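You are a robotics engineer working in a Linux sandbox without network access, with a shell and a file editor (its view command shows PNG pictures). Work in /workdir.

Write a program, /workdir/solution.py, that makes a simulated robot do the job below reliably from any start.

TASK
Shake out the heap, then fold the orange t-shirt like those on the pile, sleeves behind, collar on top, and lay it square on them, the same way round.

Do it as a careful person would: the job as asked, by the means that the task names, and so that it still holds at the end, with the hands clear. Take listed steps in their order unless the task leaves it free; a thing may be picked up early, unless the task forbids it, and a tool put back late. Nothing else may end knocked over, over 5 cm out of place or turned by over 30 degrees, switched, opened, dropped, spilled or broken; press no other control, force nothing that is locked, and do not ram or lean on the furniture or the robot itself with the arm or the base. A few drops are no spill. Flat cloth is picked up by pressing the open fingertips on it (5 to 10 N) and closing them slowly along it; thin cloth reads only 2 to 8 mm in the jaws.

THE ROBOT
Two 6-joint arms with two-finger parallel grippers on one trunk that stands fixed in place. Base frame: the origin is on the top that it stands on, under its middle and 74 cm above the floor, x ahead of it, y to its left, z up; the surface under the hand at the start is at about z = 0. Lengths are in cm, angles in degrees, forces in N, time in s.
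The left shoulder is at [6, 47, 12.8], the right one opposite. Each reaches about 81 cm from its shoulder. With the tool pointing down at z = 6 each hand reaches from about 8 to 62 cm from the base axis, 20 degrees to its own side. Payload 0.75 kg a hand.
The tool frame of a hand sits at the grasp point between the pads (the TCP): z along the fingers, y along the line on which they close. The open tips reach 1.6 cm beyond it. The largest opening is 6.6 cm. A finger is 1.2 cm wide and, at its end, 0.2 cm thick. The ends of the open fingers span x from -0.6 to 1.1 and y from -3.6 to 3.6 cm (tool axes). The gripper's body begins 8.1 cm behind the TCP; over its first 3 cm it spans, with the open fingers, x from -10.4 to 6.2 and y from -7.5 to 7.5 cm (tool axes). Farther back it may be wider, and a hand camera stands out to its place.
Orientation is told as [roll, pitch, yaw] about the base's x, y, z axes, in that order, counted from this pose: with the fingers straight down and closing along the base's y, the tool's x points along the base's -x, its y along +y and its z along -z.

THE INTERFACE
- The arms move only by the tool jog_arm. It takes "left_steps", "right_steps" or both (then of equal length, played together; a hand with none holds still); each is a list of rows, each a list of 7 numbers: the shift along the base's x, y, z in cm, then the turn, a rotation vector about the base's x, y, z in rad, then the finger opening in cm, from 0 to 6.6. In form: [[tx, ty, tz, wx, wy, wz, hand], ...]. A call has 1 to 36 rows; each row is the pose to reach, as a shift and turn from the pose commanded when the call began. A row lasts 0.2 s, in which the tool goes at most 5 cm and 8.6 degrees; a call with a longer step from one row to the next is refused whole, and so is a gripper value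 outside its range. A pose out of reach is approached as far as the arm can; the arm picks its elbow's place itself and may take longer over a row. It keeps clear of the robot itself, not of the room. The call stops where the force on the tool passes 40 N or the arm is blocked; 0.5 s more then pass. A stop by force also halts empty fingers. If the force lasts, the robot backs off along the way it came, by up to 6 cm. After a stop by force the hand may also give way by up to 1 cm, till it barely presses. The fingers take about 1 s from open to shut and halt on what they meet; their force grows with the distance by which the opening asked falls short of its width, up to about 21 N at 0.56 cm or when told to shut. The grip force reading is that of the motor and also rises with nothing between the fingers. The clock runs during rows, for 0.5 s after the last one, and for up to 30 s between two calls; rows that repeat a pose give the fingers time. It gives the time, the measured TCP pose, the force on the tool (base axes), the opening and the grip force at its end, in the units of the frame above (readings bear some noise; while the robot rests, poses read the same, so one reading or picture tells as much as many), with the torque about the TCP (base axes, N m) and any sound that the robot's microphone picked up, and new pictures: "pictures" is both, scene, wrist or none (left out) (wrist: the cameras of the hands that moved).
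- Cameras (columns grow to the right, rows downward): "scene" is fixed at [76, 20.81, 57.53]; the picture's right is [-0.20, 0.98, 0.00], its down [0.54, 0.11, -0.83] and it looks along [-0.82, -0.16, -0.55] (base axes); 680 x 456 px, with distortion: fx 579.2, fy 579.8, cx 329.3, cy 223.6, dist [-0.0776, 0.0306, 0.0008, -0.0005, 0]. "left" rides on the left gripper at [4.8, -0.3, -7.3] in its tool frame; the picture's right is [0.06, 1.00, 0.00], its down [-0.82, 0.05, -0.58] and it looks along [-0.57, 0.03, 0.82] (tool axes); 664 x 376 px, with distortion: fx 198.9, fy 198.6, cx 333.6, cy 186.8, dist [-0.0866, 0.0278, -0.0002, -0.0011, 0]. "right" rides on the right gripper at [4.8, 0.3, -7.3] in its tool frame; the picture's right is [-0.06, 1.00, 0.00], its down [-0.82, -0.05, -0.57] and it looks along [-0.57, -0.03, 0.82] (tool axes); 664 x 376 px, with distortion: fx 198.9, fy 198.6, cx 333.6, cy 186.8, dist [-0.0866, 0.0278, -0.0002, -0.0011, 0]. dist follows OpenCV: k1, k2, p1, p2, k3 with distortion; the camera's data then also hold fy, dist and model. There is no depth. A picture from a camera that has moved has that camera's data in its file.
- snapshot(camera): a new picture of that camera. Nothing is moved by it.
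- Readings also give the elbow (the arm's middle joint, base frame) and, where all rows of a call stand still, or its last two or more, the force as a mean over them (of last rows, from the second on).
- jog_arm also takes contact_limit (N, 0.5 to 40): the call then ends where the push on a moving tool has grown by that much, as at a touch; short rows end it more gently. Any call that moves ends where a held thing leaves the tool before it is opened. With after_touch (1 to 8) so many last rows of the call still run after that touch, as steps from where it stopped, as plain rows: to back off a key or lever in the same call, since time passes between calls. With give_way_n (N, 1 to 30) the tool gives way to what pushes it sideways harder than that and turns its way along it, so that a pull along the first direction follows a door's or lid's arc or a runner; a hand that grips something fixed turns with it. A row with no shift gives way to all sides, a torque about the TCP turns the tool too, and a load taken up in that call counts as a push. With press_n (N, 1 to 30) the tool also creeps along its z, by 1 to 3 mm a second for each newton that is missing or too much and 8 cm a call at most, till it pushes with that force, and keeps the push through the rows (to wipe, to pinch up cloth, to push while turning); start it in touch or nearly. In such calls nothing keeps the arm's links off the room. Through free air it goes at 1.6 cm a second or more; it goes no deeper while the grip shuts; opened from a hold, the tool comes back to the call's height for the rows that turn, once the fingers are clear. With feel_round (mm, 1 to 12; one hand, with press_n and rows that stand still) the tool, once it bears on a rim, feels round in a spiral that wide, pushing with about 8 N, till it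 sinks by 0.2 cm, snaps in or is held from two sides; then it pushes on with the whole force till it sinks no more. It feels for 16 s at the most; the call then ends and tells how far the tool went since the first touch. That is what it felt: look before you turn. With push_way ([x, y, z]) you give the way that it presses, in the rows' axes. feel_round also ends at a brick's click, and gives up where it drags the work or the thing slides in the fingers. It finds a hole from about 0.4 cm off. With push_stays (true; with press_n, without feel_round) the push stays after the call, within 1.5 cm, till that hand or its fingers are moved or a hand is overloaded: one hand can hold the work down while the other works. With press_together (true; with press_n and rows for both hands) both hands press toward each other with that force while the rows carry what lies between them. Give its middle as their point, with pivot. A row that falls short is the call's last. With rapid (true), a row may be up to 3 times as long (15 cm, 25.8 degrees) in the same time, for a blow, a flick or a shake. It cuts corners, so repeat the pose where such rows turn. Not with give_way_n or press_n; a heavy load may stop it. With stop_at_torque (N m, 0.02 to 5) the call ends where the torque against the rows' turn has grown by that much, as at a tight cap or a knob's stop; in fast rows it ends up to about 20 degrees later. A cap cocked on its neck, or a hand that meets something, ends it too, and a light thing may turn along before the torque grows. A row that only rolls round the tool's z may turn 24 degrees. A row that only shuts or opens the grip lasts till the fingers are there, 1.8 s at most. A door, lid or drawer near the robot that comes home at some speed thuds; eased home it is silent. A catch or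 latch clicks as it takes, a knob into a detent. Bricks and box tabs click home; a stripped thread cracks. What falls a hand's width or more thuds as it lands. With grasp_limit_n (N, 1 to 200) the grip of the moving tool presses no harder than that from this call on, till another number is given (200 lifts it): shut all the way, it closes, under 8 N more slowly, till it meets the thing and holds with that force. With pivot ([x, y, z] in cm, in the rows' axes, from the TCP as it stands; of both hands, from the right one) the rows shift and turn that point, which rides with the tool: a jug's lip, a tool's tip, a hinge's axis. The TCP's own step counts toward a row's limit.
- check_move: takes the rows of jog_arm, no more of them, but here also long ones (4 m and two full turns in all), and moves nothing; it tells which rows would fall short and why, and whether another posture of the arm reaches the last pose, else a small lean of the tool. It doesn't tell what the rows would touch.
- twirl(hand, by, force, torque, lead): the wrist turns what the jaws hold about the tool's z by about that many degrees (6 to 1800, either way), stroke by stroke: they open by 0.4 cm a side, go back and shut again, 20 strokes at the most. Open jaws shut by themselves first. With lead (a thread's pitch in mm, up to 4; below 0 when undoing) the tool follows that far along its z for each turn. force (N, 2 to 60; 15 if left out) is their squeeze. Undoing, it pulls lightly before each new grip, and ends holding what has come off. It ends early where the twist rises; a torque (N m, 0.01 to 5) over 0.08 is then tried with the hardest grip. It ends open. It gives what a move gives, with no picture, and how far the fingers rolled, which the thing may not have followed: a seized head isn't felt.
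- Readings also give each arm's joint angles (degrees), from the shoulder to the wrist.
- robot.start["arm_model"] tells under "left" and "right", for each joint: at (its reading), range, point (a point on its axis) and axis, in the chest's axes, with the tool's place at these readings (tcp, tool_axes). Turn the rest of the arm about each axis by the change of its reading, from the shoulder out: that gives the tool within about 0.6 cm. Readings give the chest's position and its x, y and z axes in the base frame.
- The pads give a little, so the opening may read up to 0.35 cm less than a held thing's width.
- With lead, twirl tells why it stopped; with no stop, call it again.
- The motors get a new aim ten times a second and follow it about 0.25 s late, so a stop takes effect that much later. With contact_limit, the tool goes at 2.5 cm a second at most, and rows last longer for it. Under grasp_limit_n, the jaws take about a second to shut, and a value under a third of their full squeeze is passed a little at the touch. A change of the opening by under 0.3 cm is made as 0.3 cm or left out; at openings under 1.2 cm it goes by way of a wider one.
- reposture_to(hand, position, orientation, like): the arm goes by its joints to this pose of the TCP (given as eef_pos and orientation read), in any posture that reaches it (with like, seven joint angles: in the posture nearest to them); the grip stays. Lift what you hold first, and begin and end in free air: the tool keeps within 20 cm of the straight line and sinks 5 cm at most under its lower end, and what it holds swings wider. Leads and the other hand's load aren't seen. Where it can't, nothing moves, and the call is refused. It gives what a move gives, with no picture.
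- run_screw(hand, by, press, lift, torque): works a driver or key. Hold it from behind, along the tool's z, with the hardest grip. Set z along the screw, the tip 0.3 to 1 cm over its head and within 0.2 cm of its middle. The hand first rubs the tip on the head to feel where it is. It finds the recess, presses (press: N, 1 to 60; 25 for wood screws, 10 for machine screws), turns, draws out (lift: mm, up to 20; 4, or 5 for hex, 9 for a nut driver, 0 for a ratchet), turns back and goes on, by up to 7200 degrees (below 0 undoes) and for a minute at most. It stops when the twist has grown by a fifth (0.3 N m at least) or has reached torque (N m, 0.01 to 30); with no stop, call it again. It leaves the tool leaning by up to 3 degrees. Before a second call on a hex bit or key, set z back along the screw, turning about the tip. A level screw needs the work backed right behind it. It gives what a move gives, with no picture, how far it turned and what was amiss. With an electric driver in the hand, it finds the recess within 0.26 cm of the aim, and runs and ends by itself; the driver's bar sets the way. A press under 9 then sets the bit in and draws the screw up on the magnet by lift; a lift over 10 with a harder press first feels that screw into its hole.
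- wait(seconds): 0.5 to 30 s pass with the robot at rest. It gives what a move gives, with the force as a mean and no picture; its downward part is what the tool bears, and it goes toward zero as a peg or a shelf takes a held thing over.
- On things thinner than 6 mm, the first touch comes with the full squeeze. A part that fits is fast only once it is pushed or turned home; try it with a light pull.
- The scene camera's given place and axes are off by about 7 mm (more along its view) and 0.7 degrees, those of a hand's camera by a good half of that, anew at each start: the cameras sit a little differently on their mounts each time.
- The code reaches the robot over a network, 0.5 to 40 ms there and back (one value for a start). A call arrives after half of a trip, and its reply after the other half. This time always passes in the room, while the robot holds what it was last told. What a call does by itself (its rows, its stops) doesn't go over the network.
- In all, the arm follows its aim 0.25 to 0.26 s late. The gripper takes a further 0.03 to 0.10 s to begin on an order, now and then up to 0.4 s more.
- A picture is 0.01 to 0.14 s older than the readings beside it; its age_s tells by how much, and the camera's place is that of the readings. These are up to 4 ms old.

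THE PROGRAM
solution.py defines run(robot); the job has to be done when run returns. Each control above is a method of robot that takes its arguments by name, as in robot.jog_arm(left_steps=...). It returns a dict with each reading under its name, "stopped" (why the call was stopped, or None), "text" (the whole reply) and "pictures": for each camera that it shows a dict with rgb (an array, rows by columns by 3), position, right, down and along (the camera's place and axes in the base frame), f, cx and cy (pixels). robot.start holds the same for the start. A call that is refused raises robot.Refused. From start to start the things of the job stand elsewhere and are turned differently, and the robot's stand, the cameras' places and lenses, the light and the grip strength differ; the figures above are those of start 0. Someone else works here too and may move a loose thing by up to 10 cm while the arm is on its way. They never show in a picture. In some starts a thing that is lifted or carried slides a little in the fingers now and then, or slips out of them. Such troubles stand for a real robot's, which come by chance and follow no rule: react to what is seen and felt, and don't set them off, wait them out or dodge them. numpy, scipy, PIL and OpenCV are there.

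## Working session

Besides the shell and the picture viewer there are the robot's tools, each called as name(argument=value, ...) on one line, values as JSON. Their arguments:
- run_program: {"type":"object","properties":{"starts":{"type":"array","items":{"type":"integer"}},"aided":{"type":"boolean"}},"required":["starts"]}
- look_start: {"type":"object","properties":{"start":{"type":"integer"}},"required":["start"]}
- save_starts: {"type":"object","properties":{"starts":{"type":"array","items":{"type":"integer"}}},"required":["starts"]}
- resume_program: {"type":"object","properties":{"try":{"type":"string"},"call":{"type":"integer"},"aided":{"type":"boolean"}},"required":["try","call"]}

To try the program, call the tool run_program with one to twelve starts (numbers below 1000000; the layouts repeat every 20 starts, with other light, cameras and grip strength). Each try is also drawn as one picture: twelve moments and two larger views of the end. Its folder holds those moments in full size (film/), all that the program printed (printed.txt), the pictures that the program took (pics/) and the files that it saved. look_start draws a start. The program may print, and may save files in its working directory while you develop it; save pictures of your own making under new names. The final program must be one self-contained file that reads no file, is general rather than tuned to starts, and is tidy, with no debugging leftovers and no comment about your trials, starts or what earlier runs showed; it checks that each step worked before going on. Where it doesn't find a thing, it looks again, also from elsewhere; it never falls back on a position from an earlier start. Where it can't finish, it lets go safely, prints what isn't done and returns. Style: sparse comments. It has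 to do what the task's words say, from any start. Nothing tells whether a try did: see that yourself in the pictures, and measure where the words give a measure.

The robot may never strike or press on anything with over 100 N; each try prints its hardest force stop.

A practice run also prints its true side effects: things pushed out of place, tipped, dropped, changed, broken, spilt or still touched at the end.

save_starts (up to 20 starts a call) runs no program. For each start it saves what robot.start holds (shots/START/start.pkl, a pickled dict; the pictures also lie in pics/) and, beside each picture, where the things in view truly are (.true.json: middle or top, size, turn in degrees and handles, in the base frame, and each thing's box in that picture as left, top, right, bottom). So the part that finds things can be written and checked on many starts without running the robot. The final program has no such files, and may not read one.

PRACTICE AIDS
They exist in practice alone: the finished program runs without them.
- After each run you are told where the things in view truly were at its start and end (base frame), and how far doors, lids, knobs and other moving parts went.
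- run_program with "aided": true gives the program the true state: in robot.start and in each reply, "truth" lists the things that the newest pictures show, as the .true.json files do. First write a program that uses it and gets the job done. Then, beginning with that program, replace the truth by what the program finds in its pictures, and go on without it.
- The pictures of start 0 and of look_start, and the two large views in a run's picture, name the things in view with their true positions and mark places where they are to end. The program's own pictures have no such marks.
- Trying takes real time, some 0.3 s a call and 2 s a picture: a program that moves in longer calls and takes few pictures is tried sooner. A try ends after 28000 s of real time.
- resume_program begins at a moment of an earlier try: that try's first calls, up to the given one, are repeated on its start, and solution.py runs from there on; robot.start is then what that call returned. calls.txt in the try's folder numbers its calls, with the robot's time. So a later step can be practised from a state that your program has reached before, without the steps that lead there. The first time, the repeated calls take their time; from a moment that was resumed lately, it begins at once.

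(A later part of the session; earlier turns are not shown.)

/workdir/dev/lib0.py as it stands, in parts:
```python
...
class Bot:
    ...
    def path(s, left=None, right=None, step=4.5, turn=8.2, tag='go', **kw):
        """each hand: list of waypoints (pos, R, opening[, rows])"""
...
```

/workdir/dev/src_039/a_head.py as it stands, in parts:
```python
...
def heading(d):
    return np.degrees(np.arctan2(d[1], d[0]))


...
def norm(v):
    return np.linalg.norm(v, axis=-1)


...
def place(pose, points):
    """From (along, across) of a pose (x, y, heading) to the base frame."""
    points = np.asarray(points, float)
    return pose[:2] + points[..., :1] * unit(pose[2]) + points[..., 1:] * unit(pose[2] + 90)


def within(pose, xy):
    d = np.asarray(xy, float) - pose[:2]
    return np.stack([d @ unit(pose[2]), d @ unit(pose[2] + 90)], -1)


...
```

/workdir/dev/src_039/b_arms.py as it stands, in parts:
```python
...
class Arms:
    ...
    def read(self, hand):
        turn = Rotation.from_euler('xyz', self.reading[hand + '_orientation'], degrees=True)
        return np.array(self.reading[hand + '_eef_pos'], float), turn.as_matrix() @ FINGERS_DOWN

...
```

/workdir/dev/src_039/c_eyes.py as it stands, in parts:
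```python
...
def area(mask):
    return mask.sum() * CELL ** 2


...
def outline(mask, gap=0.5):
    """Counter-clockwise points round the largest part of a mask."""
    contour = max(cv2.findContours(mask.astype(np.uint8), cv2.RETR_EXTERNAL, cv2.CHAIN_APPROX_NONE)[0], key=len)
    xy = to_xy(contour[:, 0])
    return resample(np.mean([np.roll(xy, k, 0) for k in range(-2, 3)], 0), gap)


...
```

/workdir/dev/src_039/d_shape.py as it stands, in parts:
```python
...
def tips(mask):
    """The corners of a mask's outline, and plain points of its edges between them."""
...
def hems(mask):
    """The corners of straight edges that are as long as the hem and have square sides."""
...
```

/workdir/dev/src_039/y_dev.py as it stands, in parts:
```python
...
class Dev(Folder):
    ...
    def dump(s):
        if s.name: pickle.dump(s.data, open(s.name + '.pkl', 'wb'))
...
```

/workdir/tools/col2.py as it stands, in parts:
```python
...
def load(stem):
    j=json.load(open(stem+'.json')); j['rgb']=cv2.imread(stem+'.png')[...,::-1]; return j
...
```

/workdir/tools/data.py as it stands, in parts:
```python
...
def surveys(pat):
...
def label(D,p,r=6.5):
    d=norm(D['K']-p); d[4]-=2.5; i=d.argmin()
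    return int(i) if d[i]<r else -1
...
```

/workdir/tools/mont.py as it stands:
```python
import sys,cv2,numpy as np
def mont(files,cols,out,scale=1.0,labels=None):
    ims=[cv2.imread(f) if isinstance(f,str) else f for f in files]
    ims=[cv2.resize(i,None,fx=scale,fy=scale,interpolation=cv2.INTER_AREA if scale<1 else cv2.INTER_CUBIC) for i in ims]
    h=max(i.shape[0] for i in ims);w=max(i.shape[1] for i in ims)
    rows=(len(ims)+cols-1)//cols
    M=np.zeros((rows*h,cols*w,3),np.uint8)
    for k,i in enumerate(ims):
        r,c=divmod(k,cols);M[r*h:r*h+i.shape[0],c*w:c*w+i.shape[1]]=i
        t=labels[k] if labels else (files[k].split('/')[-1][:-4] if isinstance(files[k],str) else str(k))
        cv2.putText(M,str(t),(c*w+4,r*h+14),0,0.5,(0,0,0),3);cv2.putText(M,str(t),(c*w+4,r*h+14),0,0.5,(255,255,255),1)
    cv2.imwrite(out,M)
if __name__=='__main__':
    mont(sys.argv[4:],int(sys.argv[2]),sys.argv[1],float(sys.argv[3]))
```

View /workdir/v/a.png

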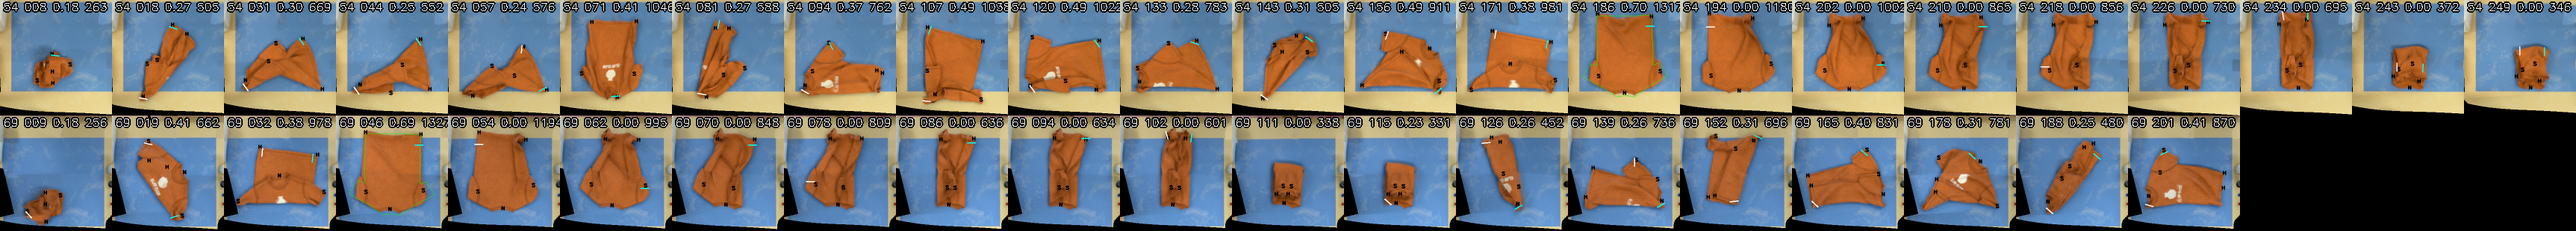

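```bash
cd /workdir && K=54 B=14 COLS=7 python3 tools/seq.py '042_*' 0.8 && cp v/a.png v/b.png && K=69,59,58 A=0 COLS=10 python3 tools/seq.py '042_*' 0.6
```

```text
(no output)
```

View /workdir/v/b.png

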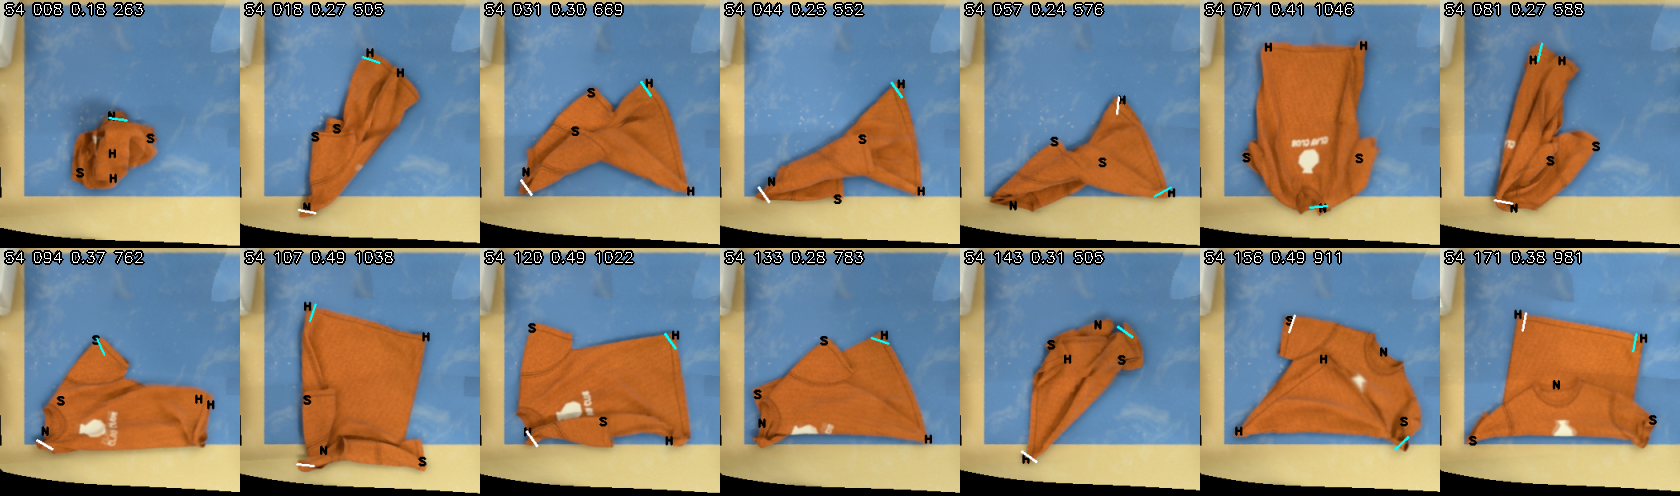

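View /workdir/v/a.png

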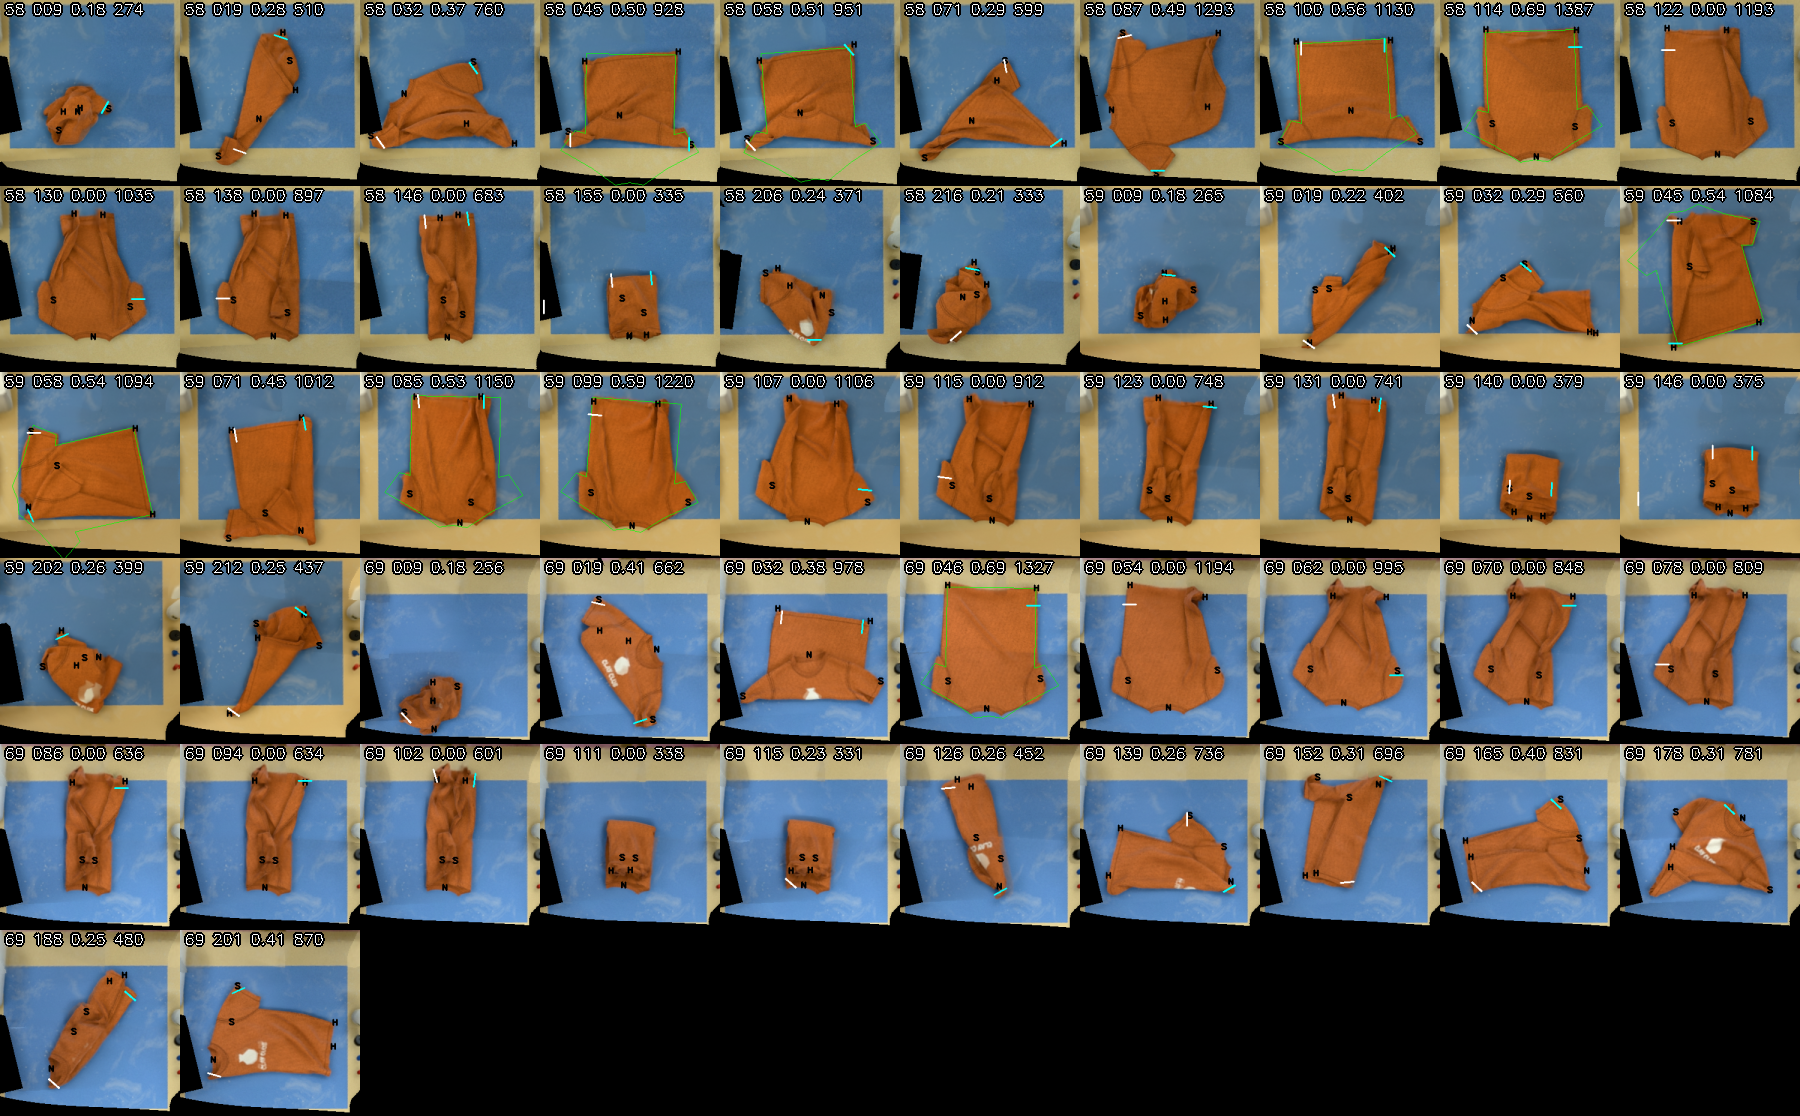

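```bash
cd /workdir && cat tools/data.py; cat > /tmp/h1.py <<'E'
import sys,glob,pickle,os
sys.path[:0]=['/workdir/tools']
for f in 'a_head b_arms c_eyes d_shape'.split(): exec(open(f'/workdir/src/{f}.py').read())
for run,o in [('042_start54','o071'),('042_start54','o107'),('042_start54','o120'),('042_start58','o045'),('042_start58','o058'),('042_start59','o045'),('042_start59','o058')]:
    D=pickle.load(open(f'/workdir/runs/{run}/{o}.pkl','rb')); m=D['mask']; H=np.array(D['truth']['own_corners'])[:2,:2]
    T=tips(m); rim=outline(m)
    a,b=[min(T,key=lambda t:norm(t.point-h)) for h in H]
    print(run,o,'score %.2f'%D['score'],'angles %.0f %.0f len %.1f'%(a.angle,b.angle,norm(a.point-b.point)),len(list(hems(m))), 'along in pattern %.1f'%within(D['pose'],(a.point+b.point)/2)[0], a.point.round(1), b.point.round(1))
    for a,b in ((a,b),(b,a)):
        length=norm(a.point-b.point)
        pose = np.r_[(a.point + b.point) / 2, heading(b.point - a.point) + 90]
        along, across = within(pose, rim).T
        edge, sides = (np.abs(across) < length / 2 - 4) & (along < 18), (along > 4) & (along < 17)
        if sides.any(): print('   min %.1f edge %.1f sides %.1f'%(along.min(),np.abs(along[edge]).max(),np.abs(np.abs(across[sides]) - length / 2 - 0.7).max()))
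E
python3 /tmp/h1.py
```

```text
import sys,glob,pickle,os,re
sys.path[:0]=['/workdir/tools']
from mont import mont
for f in 'a_head b_arms c_eyes d_shape'.split(): exec(open(f'/workdir/src/{f}.py').read())
def surveys(pat):
    out=[]
    for d in sorted(sum([glob.glob('/workdir/runs/%s_*'%p) for p in pat.split()],[]),key=lambda s:(s.split('_start')[0],int(s.split('start')[1]))):
        held=None; prev=None; kind=None
        for l in open(d+'/log.txt'):
            m=re.match(r'#\d+ \[(\w+)\]',l)
            if m and m.group(1) in('spread','shake_out','put_down','stroke','carry_over'):
                P=[np.array(x.split(),float) for x in re.findall(r'[lr] \[([^\]]*)\] \[',l)]
                held=np.array(P)[:,:2]; kind=m.group(1)
            if l.startswith('SURVEY'):
                n=l.split()[1]; D=pickle.load(open(f'{d}/{n}.pkl','rb'))
                if D['score'] and D['truth']:
                    D.update(name=d.split('/')[-1].replace('_start','.')[1:]+' '+n[1:],file=f'{d}/{n}.png',held=held,kind=kind,prev=prev)
                    D['K']=np.array(D['truth']['own_corners']+[D['truth']['neck']])[:,:2]
                    if prev is not None: prev['next']=D
                    out.append(D); prev=D
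                held=None; kind=None
    return out
def label(D,p,r=6.5):
    d=norm(D['K']-p); d[4]-=2.5; i=d.argmin()
    return int(i) if d[i]<r else -1
def pair(D):
    a,b=[label(D,p) for p in D['held']]
    s=''.join(sorted('HHSSN?'[i] for i in (a,b)))
    if s=='HS': s='HSside' if a+b==3 else 'HSdiag'
    return s
def inside(D):
    o=outline(D['mask']); return np.array([norm(o-k).min() for k in D['K']])
def tile(D,extra=None,flip=False):
    im=cv2.imread(D['file']); c=lambda p: tuple(int(v) for v in np.round(to_cells(np.array(p[:2],float))))
    if extra: extra(im,c)
    for i,p in enumerate(D['K']): cv2.putText(im,'HHSSN'[i],tuple(np.array(c(p))+[-5,5]),0,.55,(0,0,0),2)
    y0=c([0,D['lane']])[0]; return im[35:320,y0-145:y0+145]
def pics(run,k):
    """call number -> picture file stem"""
    d=f'/workdir/runs/{run}_start{k}'; L=open(d+'/log.txt').read().split('\n')
    calls=[int(re.match(r'#(\d+)',l).group(1)) for l,nx in zip(L,L[1:]) if l.startswith('#') and ('[look]' in l or nx.startswith('WATCH'))]
    stems=sorted({f[:f.rindex('_')] for f in glob.glob(d+'/pics/*_left.png')},key=lambda s:int(s.split('/')[-1]))[1:]
    return dict(zip(calls,stems))
042_start54 o071 score 0.41 angles 62 109 len 25.4 0 along in pattern 16.5 [ 56.  -15.5] [55.1  9.9]
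   min -0.9 edge 0.9 sides 3.9
042_start54 o107 score 0.49 angles 88 91 len 29.9 0 along in pattern -21.8 [52.5  8.6] [ 45.  -20.4]
   min -0.1 edge 0.5 sides 3.3
042_start54 o120 score 0.49 angles 88 95 len 27.5 0 along in pattern -20.6 [ 17.8 -24.7] [ 45.3 -22.7]
   min -1.9 edge 11.2 sides 4.8
042_start58 o045 score 0.50 angles 92 93 len 30.8 0 along in pattern -20.9 [ 49.6 -22.1] [46.5  8.6]
   min -0.9 edge 0.9 sides 2.9
042_start58 o058 score 0.51 angles 88 86 len 31.6 0 along in pattern -20.8 [ 51.9 -20.8] [46.5 10.3]
   min -1.0 edge 1.0 sides 3.0
042_start59 o045 score 0.54 angles 107 74 len 30.7 0 along in pattern -21.4 [ 22.  -20.6] [13.3  8.8]
   min -0.5 edge 17.8 sides 6.0
042_start59 o058 score 0.54 angles 98 76 len 29.5 0 along in pattern -21.9 [ 48.  -18.8] [ 19.1 -24.8]
   min -0.2 edge 0.3 sides 4.5
```

```bash
cd /workdir && ls runs | sed 's/_start.*//' | uniq -c | tail -22; cat > /tmp/h2.py <<'E'
exec(open('/workdir/tools/data.py').read())
S=surveys('029 034 036 038 042'); print(len(S))
rows=[]
for D in S:
    m=D['mask']; T=[t for t in tips(m) if t.angle<135]; rim=outline(m)
    for a,b in permutations(T,2):
        length=norm(a.point-b.point)
        if not 22<length<33.5: continue
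        pose = np.r_[(a.point + b.point) / 2, heading(b.point - a.point) + 90]
        along, across = within(pose, rim).T
        edge, sides = (np.abs(across) < length / 2 - 4) & (along < 12), (along > 4) & (along < 17)
        if not(edge.any() and sides.any()) or along.min()<-3.5: continue
        e=np.abs(along[edge]).max()
        if e>4.5: continue
        sd=np.abs(np.abs(across[sides]) - length / 2 - 0.7).max()
        s2=(along>3)&(along<12); sd2=np.abs(np.abs(across[s2]) - length / 2 - 0.7).max()
        hem=place(D['pose'],[[-21.8,14.8],[-21.8,-14.8]]); off=min(norm(hem-[a.point,b.point]).max(),norm(hem-[b.point,a.point]).max())
        good=sorted([label(D,a.point,4.5),label(D,b.point,4.5)])==[0,1]
        rows.append(dict(name=D['name'],good=good,L=length,mn=along.min(),e=e,sd=sd,sd2=sd2,off=off,score=D['score'],area=area(m),aa=a.angle,ab=b.angle,strict=len(list(hems(m)))>0,depth=along.max(),lab=''.join('HHSSN?'[label(D,t.point)] for t in (a,b)),inp=within(D['pose'],pose[:2])[0]))
pickle.dump(rows,open('/tmp/rows.pkl','wb'))
for r in sorted(rows,key=lambda r:(r['good'],r['sd'])):
    if not r['strict']: print('%-12s %d %s L%.1f mn%.1f e%.1f sd%.1f sd2 %.1f off%.0f sc%.2f A%.0f ang %.0f %.0f dep%.0f'%(r['name'],r['good'],r['lab'],r['L'],r['mn'],r['e'],r['sd'],r['sd2'],r['off'],r['score'],r['area'],r['aa'],r['ab'],r['depth']))
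E
python3 /tmp/h2.py > /tmp/h2.txt; wc -l /tmp/h2.txt; awk '$3==1' /tmp/h2.txt | head -90
```

```text
      1 024
      1 025
      1 026
      1 027
      1 028
     12 029
      1 030
      1 031
      1 032
      1 033
     12 034
      4 035
     12 036
     12 037
     12 038
     12 042
      1 043
      1 044
      1 045
      1 046
      1 047
      1 048
295 /tmp/h2.txt
42.59 085    1 HH L24.3 mn-0.2 e0.6 sd1.1 sd2 0.8 off4 sc0.53 A1150 ang 92 96 dep43
34.11 205    1 HH L24.9 mn-1.0 e1.1 sd1.5 sd2 1.3 off5 sc0.31 A953 ang 77 98 dep40
42.59 099    1 HH L24.2 mn-0.4 e1.1 sd1.5 sd2 0.7 off5 sc0.59 A1220 ang 88 95 dep43
29.13 093    1 HH L27.3 mn-2.7 e2.7 sd2.1 sd2 1.3 off3 sc0.65 A1228 ang 116 119 dep37
34.17 109    1 HH L27.7 mn-2.5 e2.5 sd2.1 sd2 2.1 off3 sc0.42 A1108 ang 113 117 dep38
36.12 042    1 HH L32.0 mn-3.4 e3.4 sd2.4 sd2 1.8 off5 sc0.46 A1055 ang 98 127 dep30
34.19 099    1 HH L24.9 mn-1.4 e1.4 sd2.4 sd2 1.7 off4 sc0.59 A1268 ang 130 109 dep41
42.62 045    1 HH L22.5 mn-0.2 e2.5 sd2.4 sd2 2.4 off7 sc0.42 A1064 ang 83 74 dep44
34.17 133    1 HH L25.2 mn-0.4 e3.4 sd2.5 sd2 13.1 off4 sc0.52 A1162 ang 103 79 dep40
36.13 042    1 HH L25.7 mn-3.1 e3.1 sd2.6 sd2 2.3 off5 sc0.61 A1258 ang 111 131 dep38
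34.0 190     1 HH L26.7 mn-0.4 e1.6 sd2.8 sd2 2.3 off2 sc0.66 A1325 ang 117 102 dep41
34.17 138    1 HH L26.1 mn-0.2 e3.0 sd2.8 sd2 1.3 off4 sc0.54 A1204 ang 103 75 dep40
42.58 045    1 HH L30.8 mn-0.9 e0.9 sd2.9 sd2 1.9 off3 sc0.50 A928 ang 92 93 dep32
36.3 106     1 HH L31.5 mn-0.9 e0.8 sd2.9 sd2 2.4 off5 sc0.50 A1155 ang 93 74 dep40
42.58 058    1 HH L31.6 mn-1.0 e1.0 sd3.0 sd2 2.0 off3 sc0.51 A951 ang 88 86 dep34
34.0 134     1 HH L25.8 mn-0.2 e2.2 sd3.2 sd2 3.1 off3 sc0.66 A1301 ang 103 116 dep42
36.13 161    1 HH L27.1 mn-0.4 e2.1 sd3.2 sd2 3.2 off3 sc0.30 A919 ang 105 57 dep37
29.3 056     1 HH L27.0 mn-1.6 e1.6 sd3.2 sd2 2.7 off4 sc0.67 A1306 ang 103 129 dep41
42.54 107    1 HH L29.9 mn-0.1 e0.5 sd3.3 sd2 2.1 off1 sc0.49 A1038 ang 91 88 dep40
29.7 061     1 HH L25.7 mn-0.8 e0.8 sd3.3 sd2 3.1 off3 sc0.58 A1172 ang 105 128 dep37
36.4 126     1 HH L31.1 mn-1.5 e1.5 sd3.4 sd2 2.4 off3 sc0.48 A956 ang 105 88 dep33
42.55 046    1 HH L26.9 mn-0.3 e2.5 sd3.4 sd2 2.7 off3 sc0.61 A1273 ang 100 98 dep43
29.5 062     1 HH L26.5 mn-0.4 e2.0 sd3.6 sd2 2.4 off7 sc0.51 A1122 ang 92 97 dep36
29.1 055     1 HH L24.8 mn-0.2 e1.0 sd3.7 sd2 3.4 off5 sc0.65 A1254 ang 110 92 dep42
34.17 150    1 HH L23.7 mn-2.1 e2.1 sd3.8 sd2 2.3 off8 sc0.36 A1058 ang 88 115 dep38
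34.18 150    1 HH L25.6 mn-0.0 e0.9 sd3.9 sd2 3.5 off3 sc0.68 A1342 ang 124 101 dep42
42.54 071    1 HH L25.4 mn-0.9 e0.9 sd3.9 sd2 2.6 off46 sc0.41 A1046 ang 62 109 dep42
38.40 046    1 HH L27.2 mn-1.4 e1.4 sd3.9 sd2 3.4 off4 sc0.56 A1224 ang 103 89 dep40
36.8 108     1 HH L29.5 mn-0.8 e0.8 sd4.1 sd2 3.1 off1 sc0.52 A1088 ang 90 101 dep42
34.17 097    1 HH L27.5 mn-2.1 e2.1 sd4.2 sd2 2.3 off2 sc0.39 A963 ang 125 112 dep38
34.18 145    1 HH L26.0 mn-0.3 e1.0 sd4.2 sd2 3.9 off4 sc0.70 A1345 ang 125 96 dep43
34.0 038     1 HH L30.4 mn-1.6 e1.6 sd4.4 sd2 2.9 off47 sc0.31 A835 ang 70 105 dep27
42.59 058    1 HH L29.5 mn-0.2 e0.3 sd4.5 sd2 3.3 off1 sc0.54 A1094 ang 76 98 dep42
42.57 168    1 HH L29.9 mn-2.7 e2.7 sd4.5 sd2 3.3 off47 sc0.41 A948 ang 130 98 dep36
38.51 031    1 HH L29.4 mn-0.9 e0.9 sd4.5 sd2 0.6 off49 sc0.38 A901 ang 104 101 dep27
29.4 057     1 HH L25.5 mn-1.4 e1.4 sd4.6 sd2 4.6 off5 sc0.40 A971 ang 98 76 dep36
42.53 045    1 HH L25.3 mn-0.3 e3.2 sd5.0 sd2 13.1 off23 sc0.37 A842 ang 105 123 dep30
34.11 193    1 HH L26.1 mn-1.0 e1.0 sd5.1 sd2 4.5 off6 sc0.56 A1238 ang 127 103 dep39
38.45 058    1 HH L24.6 mn-0.3 e0.6 sd5.3 sd2 4.8 off4 sc0.66 A1380 ang 96 127 dep42
34.18 133    1 HH L29.0 mn-0.8 e0.8 sd5.6 sd2 4.0 off2 sc0.54 A1107 ang 116 94 dep41
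42.59 045    1 HH L30.7 mn-0.5 e0.5 sd6.0 sd2 4.6 off2 sc0.54 A1084 ang 74 107 dep42
29.6 089     1 HH L22.9 mn-0.2 e1.5 sd6.2 sd2 4.8 off33 sc0.39 A948 ang 104 80 dep38
29.3 068     1 HH L29.6 mn-0.8 e0.8 sd6.9 sd2 1.3 off8 sc0.58 A1218 ang 102 98 dep39
34.11 145    1 HH L28.0 mn-1.4 e1.4 sd9.7 sd2 3.6 off9 sc0.51 A1136 ang 95 84 dep36
29.5 041     1 HH L26.4 mn-0.4 e0.8 sd9.9 sd2 3.1 off7 sc0.59 A1291 ang 101 97 dep40
38.50 044    1 HH L27.1 mn-0.4 e2.4 sd12.8 sd2 12.8 off20 sc0.45 A931 ang 108 82 dep28
34.10 100    1 HH L27.4 mn-1.0 e0.7 sd15.4 sd2 11.9 off15 sc0.45 A998 ang 131 79 dep31
```

```bash
cd /workdir && cat > /tmp/h3.py <<'E'
import pickle,numpy as np
R=pickle.load(open('/tmp/rows.pkl','rb'))
def ev(name,f):
    s=[r for r in R if f(r)]
    g={r['name'] for r in s if r['good']}; b={r['name']+r['lab'] for r in s if not r['good']}
    print(name,len(g),len(b),sorted(b)[:14])
ok=lambda r:(r['score']<.45 or r['inp']<-13) and max(r['aa'],r['ab'])<130
strict=lambda r: ok(r) and 25<r['L']<32 and r['mn']>-2.5 and r['e']<3.2 and r['sd']<2.7
ev('strict',strict)
for sd in (3.2,3.6,4.2,4.7):
  for e in (1.2,1.7,2.2):
    ev(f'sd{sd} e{e}',lambda r: strict(r) or ok(r) and 24<r['L']<32.5 and r['e']<e and r['mn']>-e and r['sd']<sd)
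for sc in (.4,.45,.48):
  for off in (4,5.5):
    ev(f'pat{sc} {off}',lambda r: strict(r) or 24<r['L']<32.5 and r['score']>sc and r['off']<off and r['e']<3.2)
ev('both',lambda r: strict(r) or 24<r['L']<32.5 and r['score']>.45 and r['off']<5.5 and r['e']<3.2 or ok(r) and 24<r['L']<32.5 and r['e']<1.2 and r['mn']>-1.2 and r['sd']<4.2)
ev('sum',lambda r: ok(r) and 24<r['L']<32.5 and r['mn']>-2.5 and r['e']<3.2 and r['sd']+0.8*r['e']<5.1)
ev('sum2',lambda r: ok(r) and 24<r['L']<32.5 and r['mn']>-2.5 and r['e']<3.2 and r['sd']+r['e']<5.6)
ev('sum3',lambda r: ok(r) and 24<r['L']<32.5 and r['mn']>-3 and r['e']<3.2 and r['sd']+r['e']<5.2+3*(r['score']>.47))
E
python3 /tmp/h3.py
```

```text
strict 161 1 ['36.7 065HH']
sd3.2 e1.2 167 3 ['29.9 074?H', '34.19 212HH', '36.7 065HH']
sd3.2 e1.7 169 6 ['29.9 074?H', '34.11 066H?', '34.19 212HH', '36.16 101SH', '36.6 148?H', '36.7 065HH']
sd3.2 e2.2 171 6 ['29.9 074?H', '34.11 066H?', '34.19 212HH', '36.16 101SH', '36.6 148?H', '36.7 065HH']
sd3.6 e1.2 169 3 ['29.9 074?H', '34.19 212HH', '36.7 065HH']
sd3.6 e1.7 172 6 ['29.9 074?H', '34.11 066H?', '34.19 212HH', '36.16 101SH', '36.6 148?H', '36.7 065HH']
sd3.6 e2.2 175 6 ['29.9 074?H', '34.11 066H?', '34.19 212HH', '36.16 101SH', '36.6 148?H', '36.7 065HH']
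sd4.2 e1.2 173 4 ['29.9 067??', '29.9 074?H', '34.19 212HH', '36.7 065HH']
sd4.2 e1.7 177 7 ['29.9 067??', '29.9 074?H', '34.11 066H?', '34.19 212HH', '36.16 101SH', '36.6 148?H', '36.7 065HH']
sd4.2 e2.2 180 10 ['29.9 067??', '29.9 074?H', '34.11 066H?', '34.17 097SN', '34.17 109H?', '34.19 212HH', '36.13 161?H', '36.16 101SH', '36.6 148?H', '36.7 065HH']
sd4.7 e1.2 176 5 ['29.9 067??', '29.9 074??', '29.9 074?H', '34.19 212HH', '36.7 065HH']
sd4.7 e1.7 182 8 ['29.9 067??', '29.9 074??', '29.9 074?H', '34.11 066H?', '34.19 212HH', '36.16 101SH', '36.6 148?H', '36.7 065HH']
sd4.7 e2.2 186 11 ['29.9 067??', '29.9 074??', '29.9 074?H', '34.11 066H?', '34.17 097SN', '34.17 109H?', '34.19 212HH', '36.13 161?H', '36.16 101SH', '36.6 148?H', '36.7 065HH']
pat0.4 4 179 2 ['34.19 212HH', '36.7 065HH']
pat0.4 5.5 188 3 ['29.2 030HH', '34.19 212HH', '36.7 065HH']
pat0.45 4 178 1 ['36.7 065HH']
pat0.45 5.5 186 1 ['36.7 065HH']
pat0.48 4 177 1 ['36.7 065HH']
pat0.48 5.5 185 1 ['36.7 065HH']
both 188 4 ['29.9 067??', '29.9 074?H', '34.19 212HH', '36.7 065HH']
sum 181 9 ['29.9 067??', '29.9 074??', '29.9 074?H', '34.11 066H?', '34.19 212HH', '36.16 101SH', '36.6 148?H', '36.7 065HH', '42.57 168NS']
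sum2 183 9 ['29.9 067??', '29.9 074??', '29.9 074?H', '34.11 066H?', '34.19 212HH', '36.16 101SH', '36.6 148?H', '36.7 065HH', '42.57 168NS']
sum3 190 8 ['29.9 067??', '29.9 074??', '29.9 074?H', '34.11 066H?', '34.19 212HH', '36.16 101SH', '36.6 148?H', '36.7 065HH']
```

```bash
cd /workdir && cat tools/laid.py; python3 tools/laid.py 042; python3 tools/laid.py 038; grep -h LAID runs/042_start55/log.txt | cut -c1-900
```

```text
# usage: laid.py RUN : true corners of the laid shirt in the true pile's frame
exec(open('/workdir/tools/data.py').read())
np.set_printoptions(precision=1,suppress=True,linewidth=200)
for d in sorted(glob.glob('/workdir/runs/%s_*'%sys.argv[1]),key=lambda s:int(s.split('start')[1])):
    P=None; pk=None
    for l in open(d+'/log.txt'):
        if l.startswith('PILE') and 'true (' in l:
            c,y=eval(l.split('true ')[1]); P=np.r_[c[:2],y]
        if l.startswith('SURVEY') and 'fill' in l: pk=l.split('] [')[1].split(']')[0]
        if l.startswith('LAID') and "{'name" in l:
            T=eval(l[l.index("{'name"):])
            q=within(P,np.array(T['corners'])[:,:2]); q=q[np.argsort(np.arctan2(q[:,1],q[:,0]))]
            print(d.split('start')[1].rjust(3),'packet',pk,'hd',P[2],'c',within(P,T['centre'][:2]),'neck',within(P,T['neck'][:2]),T['neck'][2],'corn',*q,'top',T['top_z'], l[5:l.index("{'name")][:60] if len(sys.argv)>2 else '')
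 52 packet 24.8 17.  hd -2.0 c [0.4 0.5] neck [12.8 -4. ] 1.1 corn [-12.5  -8.2] [ 12.3 -10.2] [11.8 12.2] [-9.8  7.5] top 7.5 
 53 packet 22.7 18.1 hd -10.0 c [0.4 0.2] neck [11.9 -2.4] 3.4 corn [-10.7  -9. ] [13.3 -7.8] [11.  10.3] [-9.2  8.7] top 7.6 
 53 packet 23.6 17.5 hd -1.0 c [0.2 0.2] neck [12.8  0.5] 2.7 corn [-9.6 -9.2] [11.7 -9.4] [11.7 10.1] [-10.2   7.4] top 7.8 
 54 packet 23.  18.1 hd -6.0 c [-1.6  0.2] neck [10.9  1.4] 4.7 corn [-11.   -8.9] [11.  -7.3] [9.9 9.9] [-10.5   9. ] top 8.2 
 55 packet 23.3 18.6 hd -7.0 c [-0.4  0.2] neck [11.7  1.4] 3.9 corn [-10.6  -8.3] [11.7 -7.4] [10.8 10.1] [-10.4   8. ] top 7.6 
 56 packet 22.9 20.  hd -9.0 c [0.5 0.2] neck [13.3 -0.8] 2.1 corn [-10.8 -10. ] [14.2 -5.4] [ 9.  13.4] [-9.3  8.9] top 7.4 
 58 packet 21.8 16.7 hd -14.0 c [ 0.2 -0.6] neck [11.4 -1.4] 4.3 corn [-10.5  -8. ] [  9.7 -11.1] [10.1 10.7] [-9.9  6.8] top 8.0 
 59 packet 22.7 18.4 hd -7.0 c [-0.7  0.7] neck [11.9  2.3] 3.9 corn [-9.9 -8. ] [12.3 -7.3] [ 8.3 11.1] [-10.9   7.2] top 8.5 
 60 packet 23.1 18.7 hd -9.0 c [-0.2 -1.3] neck [11.8 -6. ] 3.5 corn [-10.9 -10. ] [  7.4 -13.8] [12.5  5.5] [-9.5  8.4] top 7.9 
 61 packet 23.7 20.2 hd -11.0 c [-1.1  1.2] neck [12.   2.1] 3.8 corn [-11.3  -9.1] [11.2 -6.6] [11.2  9.9] [-11.2   9.9] top 7.5 
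 61 packet 23.8 19.5 hd -5.0 c [ 0.2 -0.1] neck [12.7  1.9] 2.7 corn [-9.6 -9.5] [ 10.3 -11. ] [ 9.9 12.3] [-10.5   8.9] top 7.4 
 62 packet 22.9 19.2 hd -16.0 c [-0.5 -0. ] neck [12.1  1.3] 3.5 corn [-10.5  -9.7] [ 10.4 -11. ] [10.3 10.6] [-11.    8.7] top 7.5 
 40 packet 23.6 17.7 hd -7.0 c [-2.6 -0. ] neck [9.9 3.7] 4.3 corn [-12.4  -7.4] [10.4 -8.1] [9.8 9.3] [-12.9   7.9] top 8.0 
 41 packet 23.9 18.4 hd -5.0 c [-3.5  0.2] neck [9.6 4.2] 4.3 corn [-10.6  -9.7] [11.1 -5.5] [9.2 9.7] [-15.2   4.6] top 9.3 
 43 packet 25.5 19.3 hd -8.0 c [-3.5 -0.3] neck [11.4 -0. ] 4.3 corn [-12.4  -9.8] [ 10.9 -10. ] [12.4  5.2] [-14.1   6.6] top 8.2 
 44 packet 22.9 17.6 hd -9.0 c [-4.  -0.6] neck [8.1 2.5] 4.3 corn [-12.5  -9.5] [ 8.5 -7.3] [8.6 7.9] [-12.9   7. ] top 8.4 
 45 packet 24.3 17.4 hd -7.0 c [-2.6 -1.1] neck [11.2 -1.8] 4.3 corn [-13.3  -8.8] [ 9.9 -9.4] [9.8 8.6] [-11.9   7.7] top 8.1 
 46 packet 23.3 19.1 hd -8.0 c [-0.3 -0.3] neck [12.1 -2. ] 3.3 corn [-11.2 -10.3] [ 11.6 -10. ] [11.1 10. ] [-9.4  8.4] top 7.9 
 47 packet 22.4 18.9 hd -2.0 c [-1.1 -1. ] neck [11.1 -0.6] 4.3 corn [-10.7  -9.6] [  9.6 -11.1] [9.2 7.6] [-11.    6.4] top 8.4 
 48 packet 23.  17.8 hd -4.0 c [-2.1 -0.9] neck [10.3 -2.3] 4.3 corn [-12.5  -8.8] [  8.2 -11.6] [11.   4.5] [-10.6   9.1] top 8.0 
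 50 packet 25.1 19.3 hd -9.0 c [-3.  -0.4] neck [11.7 -0.8] 4.3 corn [-13.   -8.3] [  8.8 -10.2] [10.1  9. ] [-12.6   8.1] top 8.1 
 51 packet 23.5 18.4 hd -8.0 c [-1.   0.3] neck [11.9  0.4] 3.8 corn [-11.2  -8. ] [11.3 -8.2] [12.1  7.1] [-10.6   8.6] top 7.8 
LAID (np.float64(1.8), array([3.2, 0.8]), array([32.2, 13. , -6.4])) {'name': 'orange t-shirt', 'centre': [32.1, 13.7, 5.6], 'corners': [[44.4, 22.1, 4.5], [23.2, 22.6, 4.9], [21.0, 6.4, 5.2], [43.2, 4.6, 5.0]], 'top_z': 7.6, 'own_corners': [[42.0, 17.9, 4.7], [36.3, 3.3, 5.8], [34.5, 6.9, 5.6], [34.9, 18.6, 5.6]], 'lies_open': 0.3, 'neck': [44.3, 13.4, 3.9]}
```

```bash
cd /workdir && cat tools/ends.py; python3 tools/ends.py 038 40,41,42,43,44,45,46,47,48,49,50,51 2>&1 | tail -3; ls runs/038_start40 | head -80 | tr '\n' ' '
```

```text
import sys,cv2,glob
sys.path[:0]=['tools']
from mont import mont
ims=[];n=[]; ks=sys.argv[2].split(',')
for k in ks:
    ims.append(cv2.resize(cv2.imread(f'runs/{sys.argv[1]}_start{k}/e_raw.png')[20:230,230:440][::-1,::-1],None,fx=1.5,fy=1.5,interpolation=cv2.INTER_CUBIC)); n.append(f'{k} raw')
for k in ks:
    ims.append(cv2.resize(cv2.imread(f'runs/{sys.argv[1]}_start{k}/e_side.png')[70:290,180:480][::-1,::-1],None,fx=1.05,fy=1.05)); n.append(f'{k} side')
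for k in ks:
    f=sorted(glob.glob(f'runs/{sys.argv[1]}_start{k}/s*_laid.png'))[-1]
    ims.append(cv2.resize(cv2.imread(f)[80:456,150:526],None,fx=.84,fy=.84)); n.append(f'{k} scene')
mont(ims,len(ks),'v/b.png',1,n)
    ims.append(cv2.resize(cv2.imread(f'runs/{sys.argv[1]}_start{k}/e_raw.png')[20:230,230:440][::-1,::-1],None,fx=1.5,fy=1.5,interpolation=cv2.INTER_CUBIC)); n.append(f'{k} raw')
                          ~~~~~~~~~~~~~~~~~~~~~~~~~~~~~~~~~~~~~~~~~~~~~~~~~~~~^^^^^^^^^^^^^^^^
TypeError: 'NoneType' object is not subscriptable
calls.txt e_raw.png e_side.png e_top.png film film.png log.txt o008.pkl o008.png o019.pkl o019.png o032.pkl o032.png o046.pkl o046.png o059.pkl o059.png o073.pkl o073.png o081.pkl o081.png o089.pkl o089.png o097.pkl o097.png o105.pkl o105.png o115.pkl o115.png o121.pkl o121.png pics printed.txt q005.png q123.png q127.png q131.png q149.png q151.png q155.png q159.png s111_pre_carry_over.png s112_preL_carry_over.png s145_pre_lay_on_pile.png s146_preL_lay_on_pile.png s150_laid.png s164_end.png solution.py w069.png 
```

```bash
cd /workdir && python3 tools/ends.py 038 43,45,46,47,50,51 && cp v/b.png v/a.png && python3 tools/ends.py 042 54,55,62,53,61
```

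```text
(no output)
```

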